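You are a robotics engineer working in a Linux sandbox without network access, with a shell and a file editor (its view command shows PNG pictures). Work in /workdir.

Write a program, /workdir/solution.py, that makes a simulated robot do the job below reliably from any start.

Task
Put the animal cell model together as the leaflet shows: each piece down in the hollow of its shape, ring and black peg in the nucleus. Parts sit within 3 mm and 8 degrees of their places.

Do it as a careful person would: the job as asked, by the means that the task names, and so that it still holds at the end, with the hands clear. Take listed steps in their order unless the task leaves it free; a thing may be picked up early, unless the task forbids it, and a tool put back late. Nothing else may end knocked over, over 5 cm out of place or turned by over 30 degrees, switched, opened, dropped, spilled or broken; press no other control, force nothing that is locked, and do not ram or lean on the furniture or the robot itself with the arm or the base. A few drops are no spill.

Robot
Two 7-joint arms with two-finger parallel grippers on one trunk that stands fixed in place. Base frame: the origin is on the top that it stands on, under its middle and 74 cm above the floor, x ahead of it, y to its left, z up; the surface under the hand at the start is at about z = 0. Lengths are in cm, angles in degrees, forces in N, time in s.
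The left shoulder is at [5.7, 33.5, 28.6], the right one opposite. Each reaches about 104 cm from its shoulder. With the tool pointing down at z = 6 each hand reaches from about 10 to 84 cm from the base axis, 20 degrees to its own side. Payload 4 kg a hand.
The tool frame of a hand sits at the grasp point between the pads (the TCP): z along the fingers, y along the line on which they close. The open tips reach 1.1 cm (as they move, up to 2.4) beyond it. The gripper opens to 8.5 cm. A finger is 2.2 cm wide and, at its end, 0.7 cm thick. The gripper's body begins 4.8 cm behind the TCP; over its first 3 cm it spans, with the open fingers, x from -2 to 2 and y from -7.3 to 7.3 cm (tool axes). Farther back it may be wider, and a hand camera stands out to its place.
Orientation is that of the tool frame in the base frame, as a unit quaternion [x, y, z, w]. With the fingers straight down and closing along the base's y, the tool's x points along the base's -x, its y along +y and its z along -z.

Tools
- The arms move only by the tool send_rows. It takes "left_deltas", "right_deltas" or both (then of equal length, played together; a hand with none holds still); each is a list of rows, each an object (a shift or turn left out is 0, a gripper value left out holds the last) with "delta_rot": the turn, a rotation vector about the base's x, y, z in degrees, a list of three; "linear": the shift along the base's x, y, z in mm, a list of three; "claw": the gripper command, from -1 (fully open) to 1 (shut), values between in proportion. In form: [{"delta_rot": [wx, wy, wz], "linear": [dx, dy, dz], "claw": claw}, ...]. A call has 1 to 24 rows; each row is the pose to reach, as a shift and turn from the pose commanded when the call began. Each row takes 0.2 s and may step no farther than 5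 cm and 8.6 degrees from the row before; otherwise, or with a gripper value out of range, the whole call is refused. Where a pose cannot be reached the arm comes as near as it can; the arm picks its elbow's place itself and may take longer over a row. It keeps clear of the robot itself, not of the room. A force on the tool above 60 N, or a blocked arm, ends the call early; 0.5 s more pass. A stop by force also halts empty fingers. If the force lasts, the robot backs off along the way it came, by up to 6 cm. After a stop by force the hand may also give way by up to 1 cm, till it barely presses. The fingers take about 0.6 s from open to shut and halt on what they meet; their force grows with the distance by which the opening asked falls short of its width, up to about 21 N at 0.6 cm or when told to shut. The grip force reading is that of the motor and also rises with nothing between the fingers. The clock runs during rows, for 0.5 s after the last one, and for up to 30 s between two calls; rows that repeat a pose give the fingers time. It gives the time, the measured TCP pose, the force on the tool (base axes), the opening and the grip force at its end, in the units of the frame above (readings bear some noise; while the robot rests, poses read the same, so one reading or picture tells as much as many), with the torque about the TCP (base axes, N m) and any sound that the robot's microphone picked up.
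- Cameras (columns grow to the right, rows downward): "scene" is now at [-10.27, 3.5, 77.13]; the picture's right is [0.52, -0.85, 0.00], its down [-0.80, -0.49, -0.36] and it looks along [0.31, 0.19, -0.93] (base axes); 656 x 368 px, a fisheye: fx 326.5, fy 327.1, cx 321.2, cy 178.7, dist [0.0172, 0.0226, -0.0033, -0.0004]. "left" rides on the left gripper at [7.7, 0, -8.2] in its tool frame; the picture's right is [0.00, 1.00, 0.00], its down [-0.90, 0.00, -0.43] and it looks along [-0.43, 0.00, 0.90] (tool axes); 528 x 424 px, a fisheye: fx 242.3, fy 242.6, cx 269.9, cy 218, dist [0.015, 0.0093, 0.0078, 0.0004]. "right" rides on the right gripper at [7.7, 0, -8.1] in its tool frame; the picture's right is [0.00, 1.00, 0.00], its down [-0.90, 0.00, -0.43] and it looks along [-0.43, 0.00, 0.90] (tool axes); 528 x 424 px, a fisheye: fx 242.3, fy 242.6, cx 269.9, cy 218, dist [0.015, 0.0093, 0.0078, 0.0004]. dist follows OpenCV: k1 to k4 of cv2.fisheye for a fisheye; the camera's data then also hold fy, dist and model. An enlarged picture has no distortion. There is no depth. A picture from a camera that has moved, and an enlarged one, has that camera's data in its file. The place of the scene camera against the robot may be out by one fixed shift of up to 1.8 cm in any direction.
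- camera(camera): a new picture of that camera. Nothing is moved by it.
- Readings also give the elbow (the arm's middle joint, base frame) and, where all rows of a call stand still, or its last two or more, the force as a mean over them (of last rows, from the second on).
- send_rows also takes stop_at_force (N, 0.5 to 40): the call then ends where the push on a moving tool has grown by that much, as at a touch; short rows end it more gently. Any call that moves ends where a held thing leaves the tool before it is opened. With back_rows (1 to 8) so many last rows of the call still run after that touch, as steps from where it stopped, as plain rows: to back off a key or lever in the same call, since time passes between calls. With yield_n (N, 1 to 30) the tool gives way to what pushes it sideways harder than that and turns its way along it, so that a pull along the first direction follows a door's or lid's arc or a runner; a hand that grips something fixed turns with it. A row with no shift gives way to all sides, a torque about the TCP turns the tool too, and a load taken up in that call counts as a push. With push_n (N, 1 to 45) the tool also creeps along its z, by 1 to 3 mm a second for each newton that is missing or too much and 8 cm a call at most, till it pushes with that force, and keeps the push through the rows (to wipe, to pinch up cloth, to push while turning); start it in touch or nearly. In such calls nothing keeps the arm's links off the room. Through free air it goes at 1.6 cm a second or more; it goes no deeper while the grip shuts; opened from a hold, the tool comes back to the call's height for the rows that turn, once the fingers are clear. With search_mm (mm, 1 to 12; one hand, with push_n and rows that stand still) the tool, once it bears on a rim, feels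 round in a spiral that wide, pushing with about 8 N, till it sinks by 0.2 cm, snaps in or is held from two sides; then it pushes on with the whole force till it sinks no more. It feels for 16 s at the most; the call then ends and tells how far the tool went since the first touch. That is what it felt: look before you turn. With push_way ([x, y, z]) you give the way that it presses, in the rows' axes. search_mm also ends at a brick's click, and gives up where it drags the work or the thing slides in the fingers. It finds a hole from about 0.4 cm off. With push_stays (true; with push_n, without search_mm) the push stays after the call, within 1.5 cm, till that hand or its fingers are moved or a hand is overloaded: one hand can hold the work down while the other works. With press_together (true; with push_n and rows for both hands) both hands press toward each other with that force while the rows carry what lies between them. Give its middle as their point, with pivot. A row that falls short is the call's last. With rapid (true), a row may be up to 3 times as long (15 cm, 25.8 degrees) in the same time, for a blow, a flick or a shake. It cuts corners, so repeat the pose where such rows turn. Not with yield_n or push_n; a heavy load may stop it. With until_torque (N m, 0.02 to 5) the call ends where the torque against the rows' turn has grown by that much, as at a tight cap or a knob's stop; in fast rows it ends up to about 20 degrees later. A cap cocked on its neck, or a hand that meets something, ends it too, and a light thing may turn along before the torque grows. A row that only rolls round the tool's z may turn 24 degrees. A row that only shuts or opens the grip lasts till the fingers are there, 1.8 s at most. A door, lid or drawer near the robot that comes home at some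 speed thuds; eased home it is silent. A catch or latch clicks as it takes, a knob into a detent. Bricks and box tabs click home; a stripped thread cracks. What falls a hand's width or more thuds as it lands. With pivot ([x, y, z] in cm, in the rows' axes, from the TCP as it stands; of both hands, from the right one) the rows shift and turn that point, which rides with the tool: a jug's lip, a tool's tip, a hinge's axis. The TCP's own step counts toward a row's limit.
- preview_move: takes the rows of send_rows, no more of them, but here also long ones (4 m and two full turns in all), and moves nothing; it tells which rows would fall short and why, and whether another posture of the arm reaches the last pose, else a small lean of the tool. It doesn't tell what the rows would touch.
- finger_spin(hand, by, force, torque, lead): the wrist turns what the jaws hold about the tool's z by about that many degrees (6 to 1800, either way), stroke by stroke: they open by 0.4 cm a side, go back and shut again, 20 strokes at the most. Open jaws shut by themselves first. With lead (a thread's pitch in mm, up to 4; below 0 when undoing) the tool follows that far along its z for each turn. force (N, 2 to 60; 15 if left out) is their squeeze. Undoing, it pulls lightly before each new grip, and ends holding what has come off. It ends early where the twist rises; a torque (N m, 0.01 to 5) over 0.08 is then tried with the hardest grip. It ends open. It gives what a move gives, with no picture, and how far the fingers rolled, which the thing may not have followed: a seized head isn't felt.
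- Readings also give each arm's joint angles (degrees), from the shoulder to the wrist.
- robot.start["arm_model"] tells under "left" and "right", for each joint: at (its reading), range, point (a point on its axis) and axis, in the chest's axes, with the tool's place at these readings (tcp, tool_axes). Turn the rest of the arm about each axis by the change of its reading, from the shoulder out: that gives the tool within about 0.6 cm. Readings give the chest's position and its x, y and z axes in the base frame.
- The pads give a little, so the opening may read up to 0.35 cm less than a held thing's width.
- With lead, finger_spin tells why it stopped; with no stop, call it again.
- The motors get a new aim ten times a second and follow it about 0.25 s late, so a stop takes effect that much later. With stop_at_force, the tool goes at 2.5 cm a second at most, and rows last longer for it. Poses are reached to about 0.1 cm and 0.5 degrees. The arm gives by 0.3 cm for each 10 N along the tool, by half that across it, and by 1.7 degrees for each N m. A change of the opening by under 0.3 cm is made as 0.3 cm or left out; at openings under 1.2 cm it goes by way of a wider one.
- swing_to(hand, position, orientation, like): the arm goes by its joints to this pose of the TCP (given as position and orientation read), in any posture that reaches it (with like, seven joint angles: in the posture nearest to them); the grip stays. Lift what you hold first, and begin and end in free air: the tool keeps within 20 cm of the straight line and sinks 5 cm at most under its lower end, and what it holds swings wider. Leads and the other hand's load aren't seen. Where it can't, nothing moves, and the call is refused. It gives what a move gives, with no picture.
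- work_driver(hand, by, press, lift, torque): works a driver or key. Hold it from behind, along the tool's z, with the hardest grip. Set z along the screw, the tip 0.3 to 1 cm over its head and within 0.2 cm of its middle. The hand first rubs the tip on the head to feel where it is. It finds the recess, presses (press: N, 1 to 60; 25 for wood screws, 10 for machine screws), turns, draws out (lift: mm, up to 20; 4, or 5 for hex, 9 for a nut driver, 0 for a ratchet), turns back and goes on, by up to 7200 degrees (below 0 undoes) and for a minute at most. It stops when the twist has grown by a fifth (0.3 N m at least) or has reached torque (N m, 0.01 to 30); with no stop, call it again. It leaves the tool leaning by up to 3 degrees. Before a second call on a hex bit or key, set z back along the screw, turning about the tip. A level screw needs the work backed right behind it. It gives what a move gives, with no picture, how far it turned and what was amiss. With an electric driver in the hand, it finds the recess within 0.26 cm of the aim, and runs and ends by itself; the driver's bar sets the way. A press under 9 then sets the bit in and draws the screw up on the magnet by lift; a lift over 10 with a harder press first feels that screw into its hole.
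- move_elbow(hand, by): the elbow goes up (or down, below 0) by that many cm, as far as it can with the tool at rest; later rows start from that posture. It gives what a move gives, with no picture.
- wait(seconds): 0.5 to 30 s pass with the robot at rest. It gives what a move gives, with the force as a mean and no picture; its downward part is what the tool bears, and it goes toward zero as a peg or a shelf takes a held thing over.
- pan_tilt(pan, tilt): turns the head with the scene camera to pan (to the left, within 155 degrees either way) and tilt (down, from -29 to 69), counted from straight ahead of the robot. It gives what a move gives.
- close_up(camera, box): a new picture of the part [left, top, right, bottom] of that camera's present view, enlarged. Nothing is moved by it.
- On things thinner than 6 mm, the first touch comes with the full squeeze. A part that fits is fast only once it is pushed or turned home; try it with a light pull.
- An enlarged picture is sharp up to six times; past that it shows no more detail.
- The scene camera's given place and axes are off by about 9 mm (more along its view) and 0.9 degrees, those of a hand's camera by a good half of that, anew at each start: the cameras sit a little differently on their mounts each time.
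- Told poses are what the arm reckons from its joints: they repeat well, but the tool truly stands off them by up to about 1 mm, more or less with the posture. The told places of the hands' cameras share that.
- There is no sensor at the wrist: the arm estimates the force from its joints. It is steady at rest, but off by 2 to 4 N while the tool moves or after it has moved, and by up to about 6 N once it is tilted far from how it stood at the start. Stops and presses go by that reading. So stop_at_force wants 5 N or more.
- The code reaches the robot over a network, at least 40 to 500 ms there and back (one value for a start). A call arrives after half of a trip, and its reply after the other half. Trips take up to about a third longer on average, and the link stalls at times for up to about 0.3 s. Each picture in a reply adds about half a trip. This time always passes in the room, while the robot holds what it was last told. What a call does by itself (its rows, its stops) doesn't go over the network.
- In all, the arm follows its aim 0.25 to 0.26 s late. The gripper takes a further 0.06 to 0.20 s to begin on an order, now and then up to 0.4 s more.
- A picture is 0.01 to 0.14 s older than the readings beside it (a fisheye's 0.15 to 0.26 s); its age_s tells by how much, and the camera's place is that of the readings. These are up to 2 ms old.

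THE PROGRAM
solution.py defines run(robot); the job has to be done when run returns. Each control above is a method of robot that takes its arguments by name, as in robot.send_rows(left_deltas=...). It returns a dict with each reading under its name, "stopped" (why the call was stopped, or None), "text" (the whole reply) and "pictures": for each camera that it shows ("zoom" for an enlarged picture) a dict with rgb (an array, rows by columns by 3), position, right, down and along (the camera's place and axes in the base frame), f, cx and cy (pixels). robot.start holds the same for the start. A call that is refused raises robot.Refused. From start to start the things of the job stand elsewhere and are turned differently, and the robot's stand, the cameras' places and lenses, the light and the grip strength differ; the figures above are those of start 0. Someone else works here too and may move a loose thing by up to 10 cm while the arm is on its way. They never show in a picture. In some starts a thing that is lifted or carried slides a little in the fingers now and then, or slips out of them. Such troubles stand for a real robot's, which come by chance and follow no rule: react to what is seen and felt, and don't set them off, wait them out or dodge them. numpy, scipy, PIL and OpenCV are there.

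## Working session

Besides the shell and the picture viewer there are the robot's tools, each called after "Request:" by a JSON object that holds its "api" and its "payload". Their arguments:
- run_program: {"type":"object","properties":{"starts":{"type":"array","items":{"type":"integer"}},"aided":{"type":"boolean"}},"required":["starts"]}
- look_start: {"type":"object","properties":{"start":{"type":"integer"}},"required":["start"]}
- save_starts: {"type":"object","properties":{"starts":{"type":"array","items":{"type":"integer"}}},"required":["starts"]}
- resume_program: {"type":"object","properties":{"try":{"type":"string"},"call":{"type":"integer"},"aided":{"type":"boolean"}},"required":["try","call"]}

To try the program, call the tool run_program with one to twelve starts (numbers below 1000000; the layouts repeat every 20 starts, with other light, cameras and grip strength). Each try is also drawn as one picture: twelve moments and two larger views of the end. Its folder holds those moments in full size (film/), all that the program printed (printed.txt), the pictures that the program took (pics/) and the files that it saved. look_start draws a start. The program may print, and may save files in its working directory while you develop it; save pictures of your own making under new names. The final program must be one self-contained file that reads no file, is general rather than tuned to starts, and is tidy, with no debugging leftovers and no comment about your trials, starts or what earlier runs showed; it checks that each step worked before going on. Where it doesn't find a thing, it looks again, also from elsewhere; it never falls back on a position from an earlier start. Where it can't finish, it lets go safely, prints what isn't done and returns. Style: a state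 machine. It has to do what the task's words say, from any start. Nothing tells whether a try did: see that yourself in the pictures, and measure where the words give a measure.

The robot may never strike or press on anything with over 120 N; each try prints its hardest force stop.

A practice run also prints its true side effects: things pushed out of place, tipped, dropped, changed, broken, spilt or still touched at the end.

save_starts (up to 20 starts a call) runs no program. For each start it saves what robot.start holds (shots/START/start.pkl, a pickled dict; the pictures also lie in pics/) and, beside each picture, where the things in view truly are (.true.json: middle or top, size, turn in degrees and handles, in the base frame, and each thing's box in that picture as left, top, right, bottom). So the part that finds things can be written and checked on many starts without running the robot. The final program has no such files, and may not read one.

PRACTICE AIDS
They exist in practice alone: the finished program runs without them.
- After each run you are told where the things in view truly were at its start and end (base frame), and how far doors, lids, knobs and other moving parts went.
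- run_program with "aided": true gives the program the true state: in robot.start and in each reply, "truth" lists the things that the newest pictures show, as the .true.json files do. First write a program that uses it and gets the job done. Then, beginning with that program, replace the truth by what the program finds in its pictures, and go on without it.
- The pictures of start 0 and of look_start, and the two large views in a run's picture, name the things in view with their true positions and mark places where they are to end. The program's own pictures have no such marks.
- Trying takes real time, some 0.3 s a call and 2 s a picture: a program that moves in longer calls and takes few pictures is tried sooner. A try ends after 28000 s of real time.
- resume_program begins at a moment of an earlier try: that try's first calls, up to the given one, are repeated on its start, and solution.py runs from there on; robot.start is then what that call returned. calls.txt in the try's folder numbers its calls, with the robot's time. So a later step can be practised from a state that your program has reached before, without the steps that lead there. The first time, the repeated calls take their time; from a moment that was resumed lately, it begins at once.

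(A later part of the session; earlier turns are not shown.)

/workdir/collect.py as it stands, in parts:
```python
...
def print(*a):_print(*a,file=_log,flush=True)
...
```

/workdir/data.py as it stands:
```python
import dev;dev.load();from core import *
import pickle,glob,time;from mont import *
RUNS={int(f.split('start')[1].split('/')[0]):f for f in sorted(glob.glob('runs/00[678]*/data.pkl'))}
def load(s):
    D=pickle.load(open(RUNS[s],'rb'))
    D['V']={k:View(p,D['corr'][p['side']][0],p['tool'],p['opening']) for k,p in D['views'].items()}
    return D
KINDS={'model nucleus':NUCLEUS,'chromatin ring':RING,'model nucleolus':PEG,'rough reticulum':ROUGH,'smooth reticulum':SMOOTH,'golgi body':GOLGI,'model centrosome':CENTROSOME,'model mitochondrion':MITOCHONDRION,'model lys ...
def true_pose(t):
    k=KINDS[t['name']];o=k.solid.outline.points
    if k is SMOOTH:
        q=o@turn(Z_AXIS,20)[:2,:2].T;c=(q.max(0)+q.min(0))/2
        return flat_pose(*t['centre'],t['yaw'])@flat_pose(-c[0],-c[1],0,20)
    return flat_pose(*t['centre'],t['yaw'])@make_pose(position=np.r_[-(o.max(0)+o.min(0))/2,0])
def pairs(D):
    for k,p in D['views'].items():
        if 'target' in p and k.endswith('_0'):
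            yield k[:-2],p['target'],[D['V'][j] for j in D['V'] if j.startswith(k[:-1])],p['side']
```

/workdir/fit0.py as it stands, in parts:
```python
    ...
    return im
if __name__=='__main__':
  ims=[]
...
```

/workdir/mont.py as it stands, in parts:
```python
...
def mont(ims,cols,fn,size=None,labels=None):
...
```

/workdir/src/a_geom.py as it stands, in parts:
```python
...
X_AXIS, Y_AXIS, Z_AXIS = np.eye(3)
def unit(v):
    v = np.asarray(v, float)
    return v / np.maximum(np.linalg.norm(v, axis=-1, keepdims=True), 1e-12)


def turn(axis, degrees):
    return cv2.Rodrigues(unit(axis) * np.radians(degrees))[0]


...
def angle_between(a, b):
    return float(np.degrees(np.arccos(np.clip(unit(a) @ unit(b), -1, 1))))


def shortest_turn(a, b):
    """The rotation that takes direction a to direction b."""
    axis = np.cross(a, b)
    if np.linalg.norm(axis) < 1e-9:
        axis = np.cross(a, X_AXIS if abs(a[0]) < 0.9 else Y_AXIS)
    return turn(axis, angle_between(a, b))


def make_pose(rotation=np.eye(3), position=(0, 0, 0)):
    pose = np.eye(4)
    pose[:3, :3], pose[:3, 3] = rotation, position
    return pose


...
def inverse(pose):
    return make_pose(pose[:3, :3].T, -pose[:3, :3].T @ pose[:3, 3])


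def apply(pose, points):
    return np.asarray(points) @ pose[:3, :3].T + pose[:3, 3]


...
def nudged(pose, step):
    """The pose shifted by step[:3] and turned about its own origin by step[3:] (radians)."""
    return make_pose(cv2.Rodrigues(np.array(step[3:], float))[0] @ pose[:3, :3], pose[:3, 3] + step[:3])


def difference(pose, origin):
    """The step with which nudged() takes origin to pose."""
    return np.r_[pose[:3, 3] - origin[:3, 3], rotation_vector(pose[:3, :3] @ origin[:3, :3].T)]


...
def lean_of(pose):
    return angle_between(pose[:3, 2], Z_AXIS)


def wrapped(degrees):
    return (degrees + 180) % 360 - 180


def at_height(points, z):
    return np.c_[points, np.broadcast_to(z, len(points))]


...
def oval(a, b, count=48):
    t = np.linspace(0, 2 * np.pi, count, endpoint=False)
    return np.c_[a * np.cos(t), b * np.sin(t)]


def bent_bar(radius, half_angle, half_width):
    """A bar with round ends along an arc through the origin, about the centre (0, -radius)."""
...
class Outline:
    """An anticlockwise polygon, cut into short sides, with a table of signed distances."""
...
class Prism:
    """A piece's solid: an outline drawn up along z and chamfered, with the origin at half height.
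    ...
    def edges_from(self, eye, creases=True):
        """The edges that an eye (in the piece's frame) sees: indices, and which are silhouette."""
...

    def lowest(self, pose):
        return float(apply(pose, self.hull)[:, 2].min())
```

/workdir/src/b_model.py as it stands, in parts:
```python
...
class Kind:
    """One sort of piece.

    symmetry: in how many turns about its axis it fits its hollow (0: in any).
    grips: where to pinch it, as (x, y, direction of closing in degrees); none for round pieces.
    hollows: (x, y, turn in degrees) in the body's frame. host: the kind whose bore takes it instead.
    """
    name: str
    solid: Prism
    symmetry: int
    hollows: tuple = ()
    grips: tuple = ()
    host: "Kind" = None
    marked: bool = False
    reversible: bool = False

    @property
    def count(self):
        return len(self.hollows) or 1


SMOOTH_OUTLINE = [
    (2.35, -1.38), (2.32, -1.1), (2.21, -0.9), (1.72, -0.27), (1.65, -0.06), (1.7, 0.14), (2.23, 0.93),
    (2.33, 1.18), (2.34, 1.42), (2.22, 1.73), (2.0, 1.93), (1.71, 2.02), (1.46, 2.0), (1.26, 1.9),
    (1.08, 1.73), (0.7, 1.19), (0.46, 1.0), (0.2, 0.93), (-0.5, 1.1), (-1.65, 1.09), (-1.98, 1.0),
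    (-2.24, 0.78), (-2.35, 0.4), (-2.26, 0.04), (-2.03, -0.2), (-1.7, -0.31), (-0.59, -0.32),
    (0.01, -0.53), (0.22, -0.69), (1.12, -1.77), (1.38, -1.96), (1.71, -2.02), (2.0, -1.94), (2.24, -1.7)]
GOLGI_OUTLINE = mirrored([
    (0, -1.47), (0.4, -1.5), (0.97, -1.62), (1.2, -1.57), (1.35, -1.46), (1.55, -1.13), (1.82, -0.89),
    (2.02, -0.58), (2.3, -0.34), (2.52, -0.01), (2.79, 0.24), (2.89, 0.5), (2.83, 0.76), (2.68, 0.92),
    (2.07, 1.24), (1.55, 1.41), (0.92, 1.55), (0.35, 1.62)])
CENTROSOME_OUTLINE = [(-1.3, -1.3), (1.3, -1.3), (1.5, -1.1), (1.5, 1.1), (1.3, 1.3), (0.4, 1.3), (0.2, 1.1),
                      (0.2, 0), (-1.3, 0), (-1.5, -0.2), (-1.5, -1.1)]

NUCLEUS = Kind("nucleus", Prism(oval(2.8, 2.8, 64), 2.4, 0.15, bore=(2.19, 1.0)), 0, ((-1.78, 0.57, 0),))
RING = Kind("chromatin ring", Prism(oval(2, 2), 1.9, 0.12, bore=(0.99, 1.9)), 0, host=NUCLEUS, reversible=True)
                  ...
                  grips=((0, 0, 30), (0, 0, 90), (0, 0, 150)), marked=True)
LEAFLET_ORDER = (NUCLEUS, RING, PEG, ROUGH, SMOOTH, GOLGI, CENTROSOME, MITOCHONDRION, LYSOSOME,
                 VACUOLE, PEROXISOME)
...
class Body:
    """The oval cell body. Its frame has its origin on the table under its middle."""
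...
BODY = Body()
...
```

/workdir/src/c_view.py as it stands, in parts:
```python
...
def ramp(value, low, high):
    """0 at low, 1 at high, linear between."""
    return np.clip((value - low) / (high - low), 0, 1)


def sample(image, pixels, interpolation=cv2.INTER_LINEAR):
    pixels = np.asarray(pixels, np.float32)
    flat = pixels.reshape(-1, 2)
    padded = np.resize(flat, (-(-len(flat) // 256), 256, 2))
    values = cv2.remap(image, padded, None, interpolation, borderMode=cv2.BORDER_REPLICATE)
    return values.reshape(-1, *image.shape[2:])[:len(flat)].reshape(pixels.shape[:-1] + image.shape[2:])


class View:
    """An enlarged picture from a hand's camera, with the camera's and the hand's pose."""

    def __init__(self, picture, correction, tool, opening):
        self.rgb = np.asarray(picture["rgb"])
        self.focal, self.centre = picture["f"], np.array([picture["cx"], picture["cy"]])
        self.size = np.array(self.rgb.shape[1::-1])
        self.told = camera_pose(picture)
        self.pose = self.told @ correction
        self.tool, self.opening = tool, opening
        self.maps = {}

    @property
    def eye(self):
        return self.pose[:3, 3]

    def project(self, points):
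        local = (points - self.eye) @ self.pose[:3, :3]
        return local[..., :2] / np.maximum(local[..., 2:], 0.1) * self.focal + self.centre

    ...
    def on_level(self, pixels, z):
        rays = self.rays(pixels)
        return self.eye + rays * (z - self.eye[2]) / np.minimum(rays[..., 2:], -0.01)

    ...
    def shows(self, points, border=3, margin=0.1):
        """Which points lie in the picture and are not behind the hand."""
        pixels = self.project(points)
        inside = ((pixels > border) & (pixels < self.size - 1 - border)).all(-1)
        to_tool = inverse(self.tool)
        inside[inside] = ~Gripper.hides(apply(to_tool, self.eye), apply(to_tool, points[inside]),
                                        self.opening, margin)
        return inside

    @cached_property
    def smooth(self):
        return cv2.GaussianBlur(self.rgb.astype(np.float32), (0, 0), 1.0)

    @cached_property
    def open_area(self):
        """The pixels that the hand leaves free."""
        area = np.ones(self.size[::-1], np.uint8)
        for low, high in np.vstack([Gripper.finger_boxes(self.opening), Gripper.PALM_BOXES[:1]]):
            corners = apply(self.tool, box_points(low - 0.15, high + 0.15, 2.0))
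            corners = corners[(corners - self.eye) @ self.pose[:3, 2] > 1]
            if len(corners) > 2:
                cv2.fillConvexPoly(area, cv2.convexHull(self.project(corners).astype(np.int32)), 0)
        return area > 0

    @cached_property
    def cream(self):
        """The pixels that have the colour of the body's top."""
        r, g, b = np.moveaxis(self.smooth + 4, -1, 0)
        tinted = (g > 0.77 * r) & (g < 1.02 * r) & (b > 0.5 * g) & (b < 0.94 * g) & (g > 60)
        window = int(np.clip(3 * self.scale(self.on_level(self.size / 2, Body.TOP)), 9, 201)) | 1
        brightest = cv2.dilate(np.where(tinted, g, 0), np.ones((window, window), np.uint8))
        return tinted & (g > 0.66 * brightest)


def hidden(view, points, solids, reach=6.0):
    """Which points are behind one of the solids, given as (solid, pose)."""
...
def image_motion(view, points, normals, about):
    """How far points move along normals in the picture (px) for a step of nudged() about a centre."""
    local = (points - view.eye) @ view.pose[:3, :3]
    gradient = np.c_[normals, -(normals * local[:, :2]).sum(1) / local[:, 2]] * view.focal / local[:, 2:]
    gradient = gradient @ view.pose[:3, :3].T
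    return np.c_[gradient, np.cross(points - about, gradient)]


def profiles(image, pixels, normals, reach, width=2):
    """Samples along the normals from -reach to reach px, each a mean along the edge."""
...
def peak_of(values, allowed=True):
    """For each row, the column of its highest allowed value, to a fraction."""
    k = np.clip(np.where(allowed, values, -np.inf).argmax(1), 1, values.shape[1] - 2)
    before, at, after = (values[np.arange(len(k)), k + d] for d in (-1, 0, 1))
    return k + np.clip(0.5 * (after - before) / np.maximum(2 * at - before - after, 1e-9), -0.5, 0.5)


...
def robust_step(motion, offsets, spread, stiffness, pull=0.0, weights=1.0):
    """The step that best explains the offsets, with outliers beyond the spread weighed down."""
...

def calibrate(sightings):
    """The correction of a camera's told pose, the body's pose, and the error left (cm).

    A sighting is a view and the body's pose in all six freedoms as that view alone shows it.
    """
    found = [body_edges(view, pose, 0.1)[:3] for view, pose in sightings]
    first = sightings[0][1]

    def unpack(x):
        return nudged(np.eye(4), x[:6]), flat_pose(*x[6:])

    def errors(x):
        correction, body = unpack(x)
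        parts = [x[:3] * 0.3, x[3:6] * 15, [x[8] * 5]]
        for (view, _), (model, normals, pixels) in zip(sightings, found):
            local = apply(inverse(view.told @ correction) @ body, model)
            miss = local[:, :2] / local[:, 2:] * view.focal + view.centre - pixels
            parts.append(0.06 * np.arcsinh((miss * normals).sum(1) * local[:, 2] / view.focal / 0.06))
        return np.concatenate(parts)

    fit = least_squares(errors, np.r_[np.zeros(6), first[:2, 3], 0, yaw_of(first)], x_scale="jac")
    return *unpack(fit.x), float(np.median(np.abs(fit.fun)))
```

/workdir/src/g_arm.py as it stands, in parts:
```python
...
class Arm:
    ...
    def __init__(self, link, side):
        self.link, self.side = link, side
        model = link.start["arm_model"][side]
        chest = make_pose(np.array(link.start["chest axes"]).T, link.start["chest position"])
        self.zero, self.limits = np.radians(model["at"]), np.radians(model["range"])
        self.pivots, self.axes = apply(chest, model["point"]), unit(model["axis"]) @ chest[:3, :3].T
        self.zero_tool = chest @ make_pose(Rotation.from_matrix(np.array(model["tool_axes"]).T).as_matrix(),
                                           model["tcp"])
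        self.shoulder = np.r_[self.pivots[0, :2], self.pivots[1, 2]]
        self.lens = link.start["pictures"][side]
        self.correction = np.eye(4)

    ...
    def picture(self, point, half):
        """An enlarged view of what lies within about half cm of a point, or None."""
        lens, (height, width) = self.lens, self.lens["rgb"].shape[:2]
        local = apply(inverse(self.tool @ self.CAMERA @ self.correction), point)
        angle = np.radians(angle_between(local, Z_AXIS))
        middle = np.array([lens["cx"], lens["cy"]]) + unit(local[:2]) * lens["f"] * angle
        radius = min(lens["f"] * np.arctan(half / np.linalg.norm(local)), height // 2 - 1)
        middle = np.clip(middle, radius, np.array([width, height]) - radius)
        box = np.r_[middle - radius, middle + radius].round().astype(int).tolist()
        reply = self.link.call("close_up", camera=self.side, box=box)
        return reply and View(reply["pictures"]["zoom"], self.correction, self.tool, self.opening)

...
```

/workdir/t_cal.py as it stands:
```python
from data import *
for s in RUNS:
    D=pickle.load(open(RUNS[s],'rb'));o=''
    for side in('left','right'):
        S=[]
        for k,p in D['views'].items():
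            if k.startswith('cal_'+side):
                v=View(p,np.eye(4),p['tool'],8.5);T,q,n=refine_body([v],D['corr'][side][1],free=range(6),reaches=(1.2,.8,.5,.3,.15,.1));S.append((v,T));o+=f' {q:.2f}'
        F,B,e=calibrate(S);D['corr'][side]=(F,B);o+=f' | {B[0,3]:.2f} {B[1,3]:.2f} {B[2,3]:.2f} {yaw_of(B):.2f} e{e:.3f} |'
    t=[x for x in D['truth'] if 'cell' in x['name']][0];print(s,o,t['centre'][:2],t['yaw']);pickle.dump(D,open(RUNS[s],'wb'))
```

View /workdir/v/a.png

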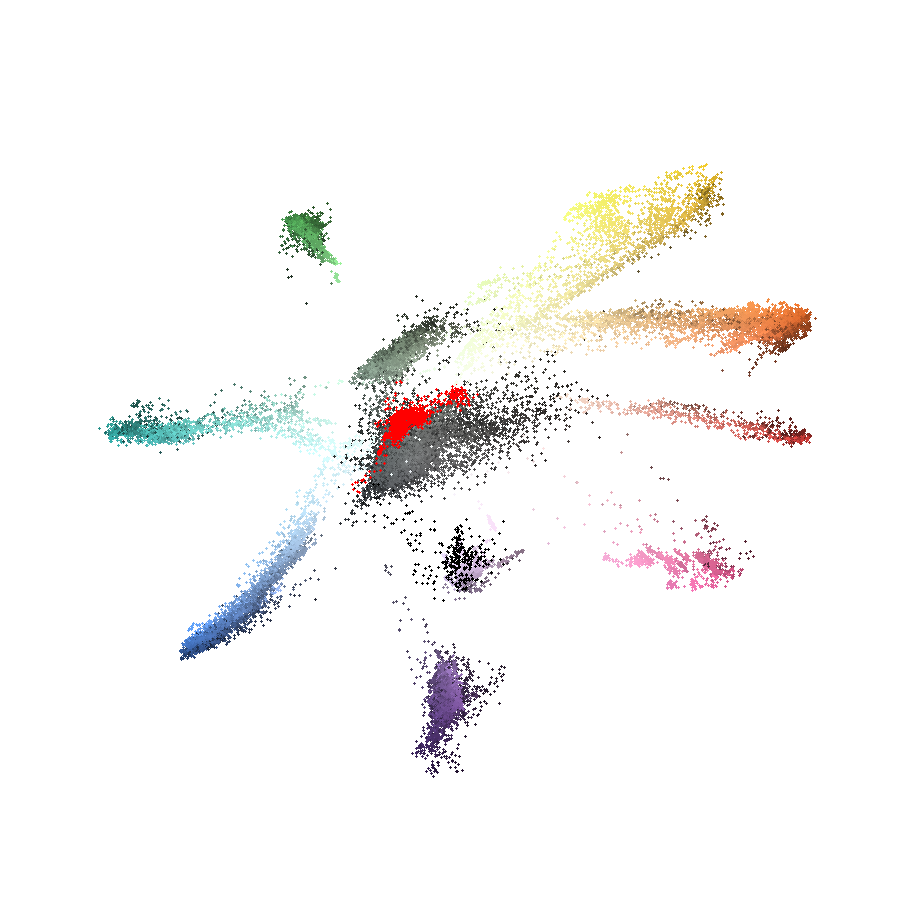

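```bash
cd /workdir && python3 - <<'EOF'
s=open('src/b_model.py').read()
s=s.replace('''    symmetry: in how many turns''','''    tint: the range of its hue in degrees, and its least saturation; none for the white piece.
    symmetry: in how many turns''').replace("    solid: Prism\n","    solid: Prism\n    tint: tuple\n")
i=s.index('NUCLEUS = Kind(');j=s.index('LEAFLET_ORDER = ')
s=s[:i]+'''NUCLEUS = Kind("nucleus", Prism(oval(2.8, 2.8, 64), 2.4, 0.15, bore=(2.19, 1.0)), (252, 300, 0.3), 0,
               hollows=((-1.78, 0.57, 0),))
RING = Kind("chromatin ring", Prism(oval(2, 2), 1.9, 0.12, bore=(0.99, 1.9)), (250, 345, 0.075), 0,
            host=NUCLEUS, reversible=True)
PEG = Kind("black peg", Prism(oval(0.8, 0.8, 32), 3.2, 0.12), (250, 345, 0.08), 0, host=RING, reversible=True)
ROUGH = Kind("rough reticulum", Prism(bent_bar(5.6, 54.9, 1.1), 2.6, 0.2), (200, 238, 0.3), 1,
             hollows=((-4.63, 5.38, 30.6),), grips=((0, 0, 90), (1.45, -0.19, 75), (-1.45, -0.19, 105)), marked=True)
SMOOTH = Kind("smooth reticulum", Prism(SMOOTH_OUTLINE, 2.6, 0.2), (152, 195, 0.28), 1,
              hollows=((5.11, 5.32, 0.3),), grips=((-1.6, 0.39, 90), (1.64, 0, 90), (0, 0.2, 171)), marked=True)
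GOLGI = Kind("golgi body", Prism(GOLGI_OUTLINE, 2.6, 0.2), (39, 68, 0.48), 1,
             hollows=((5.47, -0.94, -99.4),), grips=((0, 0, 90), (0, 0.5, 0)), marked=True)
CENTROSOME = Kind("centrosome", Prism(CENTROSOME_OUTLINE, 2.6, 0.2), (-8, 11, 0.56), 1,
                  hollows=((-3.92, -5.82, 15.6),), grips=((0, -0.65, 0), (0.85, 0, 90), (0, 0, 43)), marked=True)
MITOCHONDRION = Kind("mitochondrion", Prism(bent_bar(3.6, 21.3, 0.95), 2.6, 0.2), (13, 31, 0.57), 1,
                     hollows=((10.71, 1.74, -64.4), (1.53, -7.7, 185.6), (-11.86, -1.57, 100.7)),
                     grips=((0, 0, 90), (0, -0.25, 0)), marked=True)
LYSOSOME = Kind("lysosome", Prism(oval(1.05, 1.05, 32), 2.6, 0.4), (98, 142, 0.31), 0,
                hollows=((10.69, -3.5, 0), (-9.94, 5.08, 0)))
VACUOLE = Kind("vacuole", Prism(oval(1.875, 1.25), 2.6, 0.2), (), 2,
               hollows=((-8.72, -5.82, -34.2),), grips=((0, 0, 90), (0, 0, 0)))
PEROXISOME = Kind("peroxisome", Prism(oval(1.25, 1.25, 6), 2.6, 0.2), (315, 352, 0.3), 6,
                  hollows=((6.91, -6.24, 10.6),), grips=((0, 0, 30), (0, 0, 90), (0, 0, 150)), marked=True)
'''+s[j:]
open('src/b_model.py','w').write(s)

s=open('src/a_geom.py').read()
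s=s.replace('''    def lowest(self''','''    @cached_property
    def rests(self):
        """The directions, in the piece's frame, that point up when it lies still on one of its sides."""
        ups = oval(1, 1, 180)
        middle = np.argwhere(self.outline.table < 0).mean(0)[::-1] * Outline.CELL + self.outline.origin
        height = ((middle - self.outline.points) @ ups.T).max(0)
        lowest = height <= ndimage.minimum_filter1d(height, 15, mode="wrap") + 0.004
        return at_height(ups[lowest], 0)

    def lowest(self''')
open('src/a_geom.py','w').write(s)

s=open('src/c_view.py').read()
s=s.replace('''class View:
    """An enlarged picture from a hand's camera, with the camera's and the hand's pose."""

    def __init__(self, picture, correction, tool, opening):
        self.rgb = np.asarray(picture["rgb"])
''','''def disc(diameter):
    return cv2.getStructuringElement(cv2.MORPH_ELLIPSE, (int(diameter) | 1,) * 2)


@dataclass
class Camera:
    """What calibration finds: the correction of a camera's told pose, and the gains that undo its cast."""
    correction: np.ndarray = field(default_factory=lambda: np.eye(4))
    gains: np.ndarray = field(default_factory=lambda: np.ones(3, np.float32))


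class View:
    """An enlarged picture from a hand's camera, with the camera's and the hand's pose."""

    def __init__(self, picture, camera, tool, opening):
        self.picture, self.gains = picture, camera.gains
        self.rgb = np.asarray(picture["rgb"])
''').replace("self.told @ correction\n        self.tool","self.told @ camera.correction\n        self.tool")
s=s.replace('''        return cv2.GaussianBlur(self.rgb.astype(np.float32), (0, 0), 1.0)
''','''        image = cv2.GaussianBlur(self.rgb.astype(np.float32), (0, 0), 1.0)
        return image * (1 + (self.gains - 1) * ramp(image.min(2, keepdims=True), 255, 225))

    @cached_property
    def logarithm(self):
        return np.log(self.smooth + 15)

    @cached_property
    def hsv(self):
        return np.moveaxis(cv2.cvtColor(cv2.GaussianBlur(self.smooth, (0, 0), 0.8) + 1, cv2.COLOR_RGB2HSV), -1, 0)

    @cached_property
    def greenness(self):
        """About 0.01 on a board and 0.12 on the table."""
        r, g, b = np.moveaxis(cv2.GaussianBlur(self.smooth, (0, 0), 1.5) + 4, -1, 0)
        return 1 - (0.6 * r + 0.4 * b) / g

    @cached_property
    def middle_scale(self):
        return self.scale(self.on_level(self.size / 2, 2.0))

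    def likeness(self, kind):
        """For each pixel, how much its colour is that of this kind of piece, from 0 to 1."""
        if kind not in self.maps:
            hue, saturation, value = self.hsv
            if kind.tint:
                low, high, least = kind.tint
                off = np.abs(wrapped(hue - (low + high) / 2)) - (high - low) / 2
                result = ramp(off, 2, -2) * ramp(saturation, 0.8 * least, 1.2 * least)
                if kind is RING:
                    result *= ramp(saturation, 0.34, 0.28)
                if kind is PEG:
                    result *= ramp(saturation, 0.4, 0.32) * ramp(value / np.median(value), 1.15, 0.95)
            else:
                grey = ramp(self.greenness, 0.095, 0.065) * ramp(saturation, 0.2, 0.15)
                grey *= 1 - ramp(self.greenness, -0.03, -0.06) * (hue > 200)
                light = value / np.where(saturation > 0.22, 1.9, 1 - 0.32 * grey)
                small = cv2.resize(light, None, fx=4 / self.middle_scale, fy=4 / self.middle_scale)
                around = cv2.medianBlur(np.clip(small / 1.5, 0, 255).astype(np.uint8), 37) * 1.5
                result = grey * ramp(light / cv2.resize(around + 1, light.shape[::-1]), 1.15, 1.55)
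            self.maps[kind] = (result * self.open_area).astype(np.float32)
        return self.maps[kind]

    def cover(self, solid, pose):
        """The pixels that a piece at this pose covers."""
        area = np.zeros(self.size[::-1], np.uint8)
        for z in np.linspace(-1, 1, 14) * (solid.height / 2 - 0.08):
            cv2.fillPoly(area, [self.project(apply(pose, at_height(solid.outline.points, z))).astype(np.int32)], 1)
        return cv2.morphologyEx(area, cv2.MORPH_CLOSE, disc(0.25 * self.middle_scale))
''')
s=s.replace("int(np.clip(3 * self.scale(self.on_level(self.size / 2, Body.TOP)), 9, 201))","int(np.clip(3 * self.middle_scale, 9, 201))")
s=s.replace('''def calibrate(sightings):
    """The correction of a camera's told pose, the body's pose, and the error left (cm).
''','''TABLE_COLOUR = np.array([0.905, 1, 0.875], np.float32)


def colour_gains(views, body):
    """The gains that give the table round the body its proper colour."""
    points = apply(body, at_height(BODY.plate.middles + 2 * BODY.plate.normals, 0))
    points = [points[view.shows(points) & ~hidden(view, points, [(BODY, body)])] for view in views]
    colours = np.vstack([sample(view.smooth, view.project(seen)) for view, seen in zip(views, points) if len(seen)]) + 1
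    colours = colours / colours[:, 1:2]
    table = colours[colours[:, 0] + colours[:, 2] < 1.9]
    return TABLE_COLOUR / np.median(table, 0) if len(table) > 20 else np.ones(3, np.float32)


def calibrate(sightings):
    """A camera's calibration, the body's pose, and the error left (cm).
''').replace('''    return *unpack(fit.x), float''','''    correction, body = unpack(fit.x)
    gains = colour_gains([view for view, _ in sightings], body)
    return Camera(correction, gains), body, float''')
open('src/c_view.py','w').write(s)
s=open('src/g_arm.py').read()
s=s.replace("self.correction = np.eye(4)","self.camera = Camera()").replace("self.CAMERA @ self.correction","self.CAMERA @ self.camera.correction").replace('["zoom"], self.correction','["zoom"], self.camera').replace("CAMERA","MOUNT")
open('src/g_arm.py','w').write(s)
s=open('data.py').read()
s=s.replace("    D['V']=","    D['corr']={k:(Camera(*c) if isinstance(c,tuple) else Camera(c),B) for k,(c,B) in D['corr'].items()}\n    D['V']=");open('data.py','w').write(s)
s=open('t_cal.py').read().replace("View(p,np.eye(4)","View(p,Camera()").replace("=(F,B);","=((F.correction,F.gains),B);");open('t_cal.py','w').write(s)
EOF
python3 t_cal.py >/dev/null
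cat > src/d_pieces.py <<'EOF'


# ---------------------------------------------------------------------------------------------
# Finding the pieces
# ---------------------------------------------------------------------------------------------

@dataclass(eq=False)
class Blob:
    """A patch in a view that has the colour and about the size of a kind of piece."""
    kind: Kind
    view: View
    contour: np.ndarray
    whole: bool

    @property
    def middle(self):
        return (self.contour.min(0) + self.contour.max(0)) / 2


def patch_mask(view, kind):
    """The pixels of a kind's colour, with its marks filled in and thin things left out."""
    mask = (view.likeness(kind) > 0.5).astype(np.uint8)
    if kind.marked:
        mask = cv2.morphologyEx(mask, cv2.MORPH_CLOSE, disc(0.3 * view.middle_scale))
        mask = ndimage.binary_fill_holes(mask).astype(np.uint8)
    mask = cv2.morphologyEx(mask, cv2.MORPH_CLOSE, disc(0.08 * view.middle_scale))
    return cv2.morphologyEx(mask, cv2.MORPH_OPEN, disc(0.35 * view.middle_scale))


def blobs_in(view, kind, masked):
    """The blobs of a kind in a view, apart from the masked pixels."""
    mask = patch_mask(view, kind) & ~masked
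    mask = cv2.morphologyEx(mask, cv2.MORPH_OPEN, disc(0.35 * view.middle_scale))
    solid, blobs = kind.solid, []
    face = cv2.contourArea(solid.outline.points.astype(np.float32))
    inner = cv2.erode(view.open_area.astype(np.uint8), disc(5), borderValue=0)
    for contour in cv2.findContours(mask, cv2.RETR_EXTERNAL, cv2.CHAIN_APPROX_NONE)[0]:
        blob = Blob(kind, view, contour[:, 0].astype(float), inner[contour[:, 0, 1], contour[:, 0, 0]].all())
        point = view.on_level(blob.middle, 2.5)
        facing = unit(point - view.eye) @ view.pose[:3, 2]
        area = cv2.contourArea(contour) * facing / view.scale(point) ** 2
        length = max(cv2.minAreaRect(contour)[1]) * facing / view.scale(point)
        if 0.4 * min(face, 2 * solid.height) < area < 1.4 * face + 2.5 * solid.radius * solid.height \
                and length < 2.6 * solid.radius:
            blobs.append(blob)
    return blobs


def meeting_point(blobs):
    """The point nearest to the lines of sight to these blobs, and how far they pass from it."""
    rays = [blob.view.rays(blob.middle) for blob in blobs]
    across = [np.eye(3) - np.outer(ray, ray) for ray in rays]
    level = 0.002 * np.outer(Z_AXIS, Z_AXIS)
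    point = np.linalg.solve(sum(across) + level, sum(a @ blob.view.eye for a, blob in zip(across, blobs)) + level @ (0, 0, 2))
    return point, max(np.linalg.norm(a @ (point - blob.view.eye)) for a, blob in zip(across, blobs))


@lru_cache(maxsize=None)
def postures(kind):
    """Orientations all round, and for each its sort: 0 upright, 1 upside down, 2 on a side, 3 askew."""
    span = 360 / kind.symmetry if kind.symmetry else 1
    ups, sorts = [Z_AXIS, -Z_AXIS], [0, 1]
    for up in kind.solid.rests[np.degrees(np.arctan2(*kind.solid.rests[:, 1::-1].T)) % 360 < span]:
        if all(angle_between(up, other) > 12 for other in ups):
            ups.append(up)
            sorts.append(2)
    for lean in range(15, 180, 15):
        for bearing in np.linspace(0, span, int(span * np.sin(np.radians(lean)) / 20) + 1, endpoint=False):
            ups.append(turn(Z_AXIS, bearing) @ turn(Y_AXIS, lean) @ Z_AXIS)
            sorts.append(3)
    yaws = np.array([turn(Z_AXIS, yaw) for yaw in range(0, 360, 12)])
    return np.vstack([yaws @ shortest_turn(up, Z_AXIS) for up in ups]), np.repeat(sorts, len(yaws))


def likely_poses(blobs):
    """Rough poses whose silhouettes reach as far in each direction as the blobs do."""
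    kind, ways = blobs[0].kind, oval(1, 1, 20)
    centre = meeting_point(blobs)[0]
    turns, sorts = postures(kind)
    hull = kind.solid.hull[::len(kind.solid.hull) // 130 + 1].astype(np.float32)
    points = hull @ turns.transpose(0, 2, 1).astype(np.float32) + centre
    misses, motions = [], []
    for blob in blobs:
        view, scale = blob.view, blob.view.scale(centre)
        reach = (view.project(points).astype(np.float32) @ ways.T.astype(np.float32)).max(1)
        misses.append(((blob.contour @ ways.T).max(0) - reach) / scale)
        motions.append(image_motion(view, np.tile(centre, (len(ways), 1)), ways, centre)[:, :3] / scale)
    misses, motion = np.hstack(misses), np.vstack(motions)
    shifts = np.linalg.solve(motion.T @ motion + 0.05 * np.eye(3), motion.T @ misses.T).T
    cost = np.abs(misses - shifts @ motion.T).mean(1)
    chosen = []
    for sort, count in ((0, 3), (1, 3), (2, 4), (3, 5)):
        order = np.flatnonzero((sorts == sort) & (cost < 1.6 * cost.min() + (0.25 if sort == 0 else 0.05)))
        picked = []
        for k in order[np.argsort(cost[order])][:120]:
            pose = make_pose(turns[k], centre + shifts[k])
            if len(picked) < count and all(turn_between(kind, pose, other) > 25 for other in chosen + picked):
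                picked.append(pose)
        chosen += picked
    return chosen


def turn_between(kind, a, b):
    """The angle between two poses of a piece, apart from the turns under which it stays the same."""
    if not kind.symmetry:
        angle = angle_between(a[:3, 2], b[:3, 2])
        return min(angle, 180 - angle) if kind.reversible else angle
    relative = a[:3, :3].T @ b[:3, :3]
    spins = np.arange(kind.symmetry) * 2 * np.pi / kind.symmetry
    trace = (relative[0, 0] + relative[1, 1]) * np.cos(spins) + (relative[1, 0] - relative[0, 1]) * np.sin(spins)
    return float(np.degrees(np.arccos(np.clip((trace.max() + relative[2, 2] - 1) / 2, -1, 1))))


def piece_edges(view, kind, pose, reach, solids):
    """How far (cm) the edges found lie from those of the piece at this pose, their motion and strength.

    Also tells which of them are silhouette.
    """
    solid = kind.solid
    index, outer = solid.edges_from(apply(inverse(pose), view.eye), creases=reach < 0.1)
    points = apply(pose, solid.points[index])
    seen = view.shows(points, 4, 0.15)
    seen[seen] = ~hidden(view, points[seen], solids)
    index, outer, points = index[seen], outer[seen], points[seen]
    if not len(index):
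        return np.zeros(0), np.zeros((0, 6)), np.zeros(0), np.zeros(0, bool)
    pixels, scale = view.project(points), view.scale(pose[:3, 3])
    normals = unit(view.project(points + 0.01 * solid.tangents[index] @ pose[:3, :3].T) - pixels)[:, ::-1] * (1, -1)
    outward = view.project(points + 0.01 * (solid.face_a + solid.face_b)[index] @ pose[:3, :3].T) - pixels
    normals *= np.where((normals * outward).sum(1) < 0, -1, 1)[:, None]
    span = int(reach * scale) + 2
    change = np.gradient(profiles(view.logarithm, pixels, normals, span + 4), axis=1)[:, 4:-4]
    change = np.linalg.norm(change - change.mean(2, keepdims=True) * np.where(outer, 0.6, 0)[:, None, None], axis=2)
    likeness = profiles(view.likeness(kind), pixels, normals, span + 4)
    drop = np.clip(likeness[:, :-8] - likeness[:, 8:], 0, 1)
    strength = change * np.where(outer[:, None], (0.25 + 0.75 * drop) * (1 - 0.8 * likeness[:, 8:]), 0.5)
    nearness = np.exp(-0.5 * (np.arange(-span, span + 1) / span) ** 2)
    rough = (strength * nearness).argmax(1)
    peak = peak_of(change, np.abs(np.arange(2 * span + 1) - rough[:, None]) <= 1)
    weight = np.minimum(strength[np.arange(len(rough)), rough] / 0.012, 1) * (np.abs(rough - span) < span)
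    return (peak - span) / scale, image_motion(view, points, normals, pose[:3, 3]) / scale, weight, outer


@dataclass
class Fit:
    """A piece's pose, how well the pictures bear it out (0 to 1), and how many edge points they showed."""
    pose: np.ndarray
    quality: float
    count: int


def refine_piece(views, kind, pose, solids=(), reaches=(0.4, 0.25, 0.15, 0.08, 0.06), expected=None,
                 axes=np.eye(3), leeway=(3, 3, 3, 40, 40, 40)):
    """Fits a piece to its edges. leeway: how far it may be from the expected pose, in cm and degrees about axes."""
    expected = pose if expected is None else expected
    frame = np.kron(np.eye(2), axes)
    stiffness = (0.1 / np.r_[leeway[:3], np.radians(leeway[3:])]) ** 2
    for reach in reaches:
        offsets, motion, weights, outer = (np.concatenate(part) for part in
                                           zip(*(piece_edges(view, kind, pose, reach, solids) for view in views)))
        step = frame @ robust_step(motion @ frame, offsets, max(reach, 0.07), stiffness,
                                   difference(expected, pose) @ frame, weights * np.where(outer, 1, 0.4))
        pose = nudged(pose, step)
    if outer.sum() < 8:
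        return Fit(pose, 0.0, 0)
    agreement = weights * np.exp(-((offsets - motion @ step) / 0.05) ** 2)
    return Fit(pose, float(np.average(agreement, weights=np.where(outer, 1, 0.25))), int(outer.sum()))


def shows_top(views, kind, pose, solids=()):
    """Whether the marks agree that the piece's top is where the pose has it; None if no end is in view."""
    outline, votes = kind.solid.outline, []
    face = (np.argwhere(outline.table[::2, ::2] < -0.3)[:, ::-1] * 2 * Outline.CELL + outline.origin)
    face = face[::len(face) // 500 + 1]
    for view in views:
        facing = unit(view.eye - pose[:3, 3]) @ pose[:3, 2]
        points = apply(pose, at_height(face, np.sign(facing) * kind.solid.height / 2))
        points = points[view.shows(points) & ~hidden(view, points, solids)]
        if abs(facing) > 0.35 and len(points) > 0.7 * len(face):
            palest, usual = np.percentile(sample(np.ascontiguousarray(view.hsv[1]), view.project(points)), (1.5, 85))
            votes.append(abs(facing) * (1 if (palest < 0.62 * usual) == (facing > 0) else -1))
    return sum(votes) > 0 if votes else None


def fit_piece(blobs, solids=()):
    """The best fit of the piece that these blobs show, in whatever way it lies."""
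    kind, views = blobs[0].kind, [blob.view for blob in blobs]
    rough = [refine_piece(views, kind, pose, solids, (0.45, 0.3, 0.2, 0.12)) for pose in likely_poses(blobs)]
    best, best_score = None, -np.inf
    for fit in rough:
        if fit.quality < 0.6 * max(other.quality for other in rough):
            continue
        fit = refine_piece(views, kind, fit.pose, solids, (0.15, 0.08, 0.06))
        score = fit.quality + 0.04 * (lean_of(fit.pose) < 25)
        for blob in blobs:
            beyond = cv2.distanceTransform(1 - blob.view.cover(kind.solid, fit.pose), cv2.DIST_L2, 3)
            score -= 0.5 * np.mean(sample(beyond, blob.contour) > 0.15 * blob.view.middle_scale) / len(blobs)
        if kind.marked:
            score += {True: 0.1, None: 0, False: -0.15}[shows_top(views, kind, fit.pose, solids)]
        if score > best_score:
            best, best_score = fit, score
    if kind.reversible and best.pose[2, 2] < 0:
        best.pose = best.pose @ make_pose(turn(X_AXIS, 180))
    return best
EOF
cat > t_fit.py <<'EOF'
from data import *
import sys
from multiprocessing import Pool
def draw(v,k,T,half=3.6):
    im=v.rgb.copy();idx,sil=k.solid.edges_from(apply(inverse(T),v.eye))
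    for p,q in zip(v.project(apply(T,k.solid.points[idx])),sil): cv2.circle(im,tuple((p*16).astype(int)),14,(0,255,0) if q else (255,255,0),-1,cv2.LINE_AA,4)
    r=int(v.scale(T[:3,3])*max(half,k.solid.radius+.5));u=tuple(v.project(T[:3,3]));return [cv2.getRectSubPix(im,(2*r,2*r),u),cv2.getRectSubPix((v.likeness(k)*255).astype(np.uint8),(2*r,2*r),u)]
def one(s):
    D=load(s);out=[]
    for name,t,vs,side in pairs(D):
        k=KINDS[t['name']];T0=true_pose(t);t0=time.time();bl=[]
        for v in vs[:2]:
            b=[b for b in blobs_in(v,k,np.zeros(v.size[::-1],np.uint8)) if np.linalg.norm(v.on_level(b.middle,t['centre'][2])[:2]-t['centre'][:2])<2]
            bl+=b[:1]
        if len(bl)<2: out.append((k.name,0,True,f'{s} {name} {k.name} NOBLOB',draw(vs[0],k,T0)+draw(vs[1],k,T0)));continue
        f=fit_piece(bl,[(BODY,D['corr'][side][1])]);e=f.pose[:3,3]-T0[:3,3];ang=turn_between(k,f.pose,T0) if not t['tilt'] else lean_of(f.pose)-t['tilt']
        bad=np.linalg.norm(e)>.4 and not t['tilt'] or abs(ang)>3.5 or f.quality<.6
        out.append((k.name,f.quality,bad or t['tilt']>40,f"{s} {name} {k.name[:6]} q{f.quality:.2f} e{e.round(2)} a{ang:.1f} tilt {t['tilt']} t{time.time()-t0:.1f} {[shows_top([v],k,f.pose) for v in vs] if k.marked else ''}",draw(vs[0],k,f.pose)+draw(vs[1],k,f.pose),e if not t['tilt'] else None,ang))
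    return out
if __name__=='__main__':
    R=sum(Pool(2).map(one,list(RUNS)),[]);ims=[];lab=[]
    for r in R:
        if r[2]:print(r[3]);ims+=r[4];lab+=[r[3][:14]]*4
    for k in LEAFLET_ORDER:print(k.name,np.sort([r[1] for r in R if r[0]==k.name]).round(2)[[0,1,4,-1]])
    E=np.array([r[5] for r in R if len(r)>5 and r[5] is not None]);print(np.median(E,0),E.std(0),np.median([abs(r[6]) for r in R if len(r)>5]))
    mont(ims[:72],12,'v/a.png',(160,160),lab)
EOF
export OMP_NUM_THREADS=1 OPENBLAS_NUM_THREADS=1; time python3 t_fit.py
```

```text
5 p15 black  q0.84 e[-0.02 -0.06  0.04] a-0.1 tilt 90 t0.2 
5 p42 centro q0.63 e[-0.05 -0.06  0.04] a-0.3 tilt 90 t0.6 [None, None, None, None, np.True_]
13 p14 nucleu q0.77 e[ 0.01 -0.    0.2 ] a3.9 tilt 0 t0.5 
16 p40 mitoch q0.84 e[-0.04  0.13  0.2 ] a-1.4 tilt 90 t0.7 [None, None, None, np.False_, None, np.True_]
16 p52 centro q0.79 e[-0.06 -0.04 -0.04] a0.5 tilt 90 t0.6 [None, None, None, None, None, None]
15 p18 black  q0.65 e[0.02 0.12 0.15] a5.3 tilt 0 t0.2 
20 p40 centro q0.70 e[-0.02  0.01  0.27] a0.8 tilt 90 t0.7 [None, None, None, np.True_, None, np.True_]
26 p16 nucleu q0.80 e[0.06 0.03 0.15] a4.4 tilt 0 t0.4 
26 p24 black  q0.71 e[ 0.08  0.   -0.05] a-0.1 tilt 90 t0.3 
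26 p51 mitoch q0.35 e[ 0.03 -0.02 -2.87] a3.7 tilt 10 t0.9 [np.True_, np.True_]
29 p42 mitoch q0.77 e[-0.1   0.16 -0.11] a4.3 tilt 90 t0.7 [None, None, None, np.True_, None, np.True_]
38 p14 black  q0.71 e[-0.03 -0.05  0.04] a-3.1 tilt 90 t0.2 
38 p42 golgi  q0.72 e[0.03 0.11 0.01] a5.5 tilt 0 t0.5 [np.True_, np.True_]
51 p36 golgi  q0.59 e[-0.16  0.05  0.29] a4.4 tilt 0 t0.7 [np.True_, np.True_]
51 p40 mitoch q0.56 e[0.01 0.17 0.04] a2.3 tilt 0 t0.5 [np.True_, np.True_]
51 p44 centro q0.46 e[-0.03  0.09  0.37] a4.0 tilt 15 t0.8 [np.True_, np.True_]
51 p46 smooth q0.54 e[-0.12 -0.04  0.35] a5.6 tilt 0 t0.5 [np.True_, np.True_]
nucleus [0.77 0.8  0.83 0.88]
chromatin ring [0.71 0.74 0.77 0.81]
black peg [0.65 0.71 0.73 0.84]
rough reticulum [0.75 0.76 0.81 0.87]
smooth reticulum [0.54 0.64 0.87 0.95]
golgi body [0.59 0.72 0.83 0.92]
centrosome [0.46 0.63 0.79 0.88]
mitochondrion [0.35 0.56 0.74 0.95]
lysosome [0.72 0.83 0.89 0.97]
vacuole [0.7  0.72 0.86 0.91]
peroxisome [0.73 0.83 0.89 0.94]
[-0.0120417  -0.00011357  0.06608867] [0.06805075 0.05487657 0.08456455] 0.6530715927614799
real	0m30.303s
user	0m49.016s
sys	0m1.862s
```

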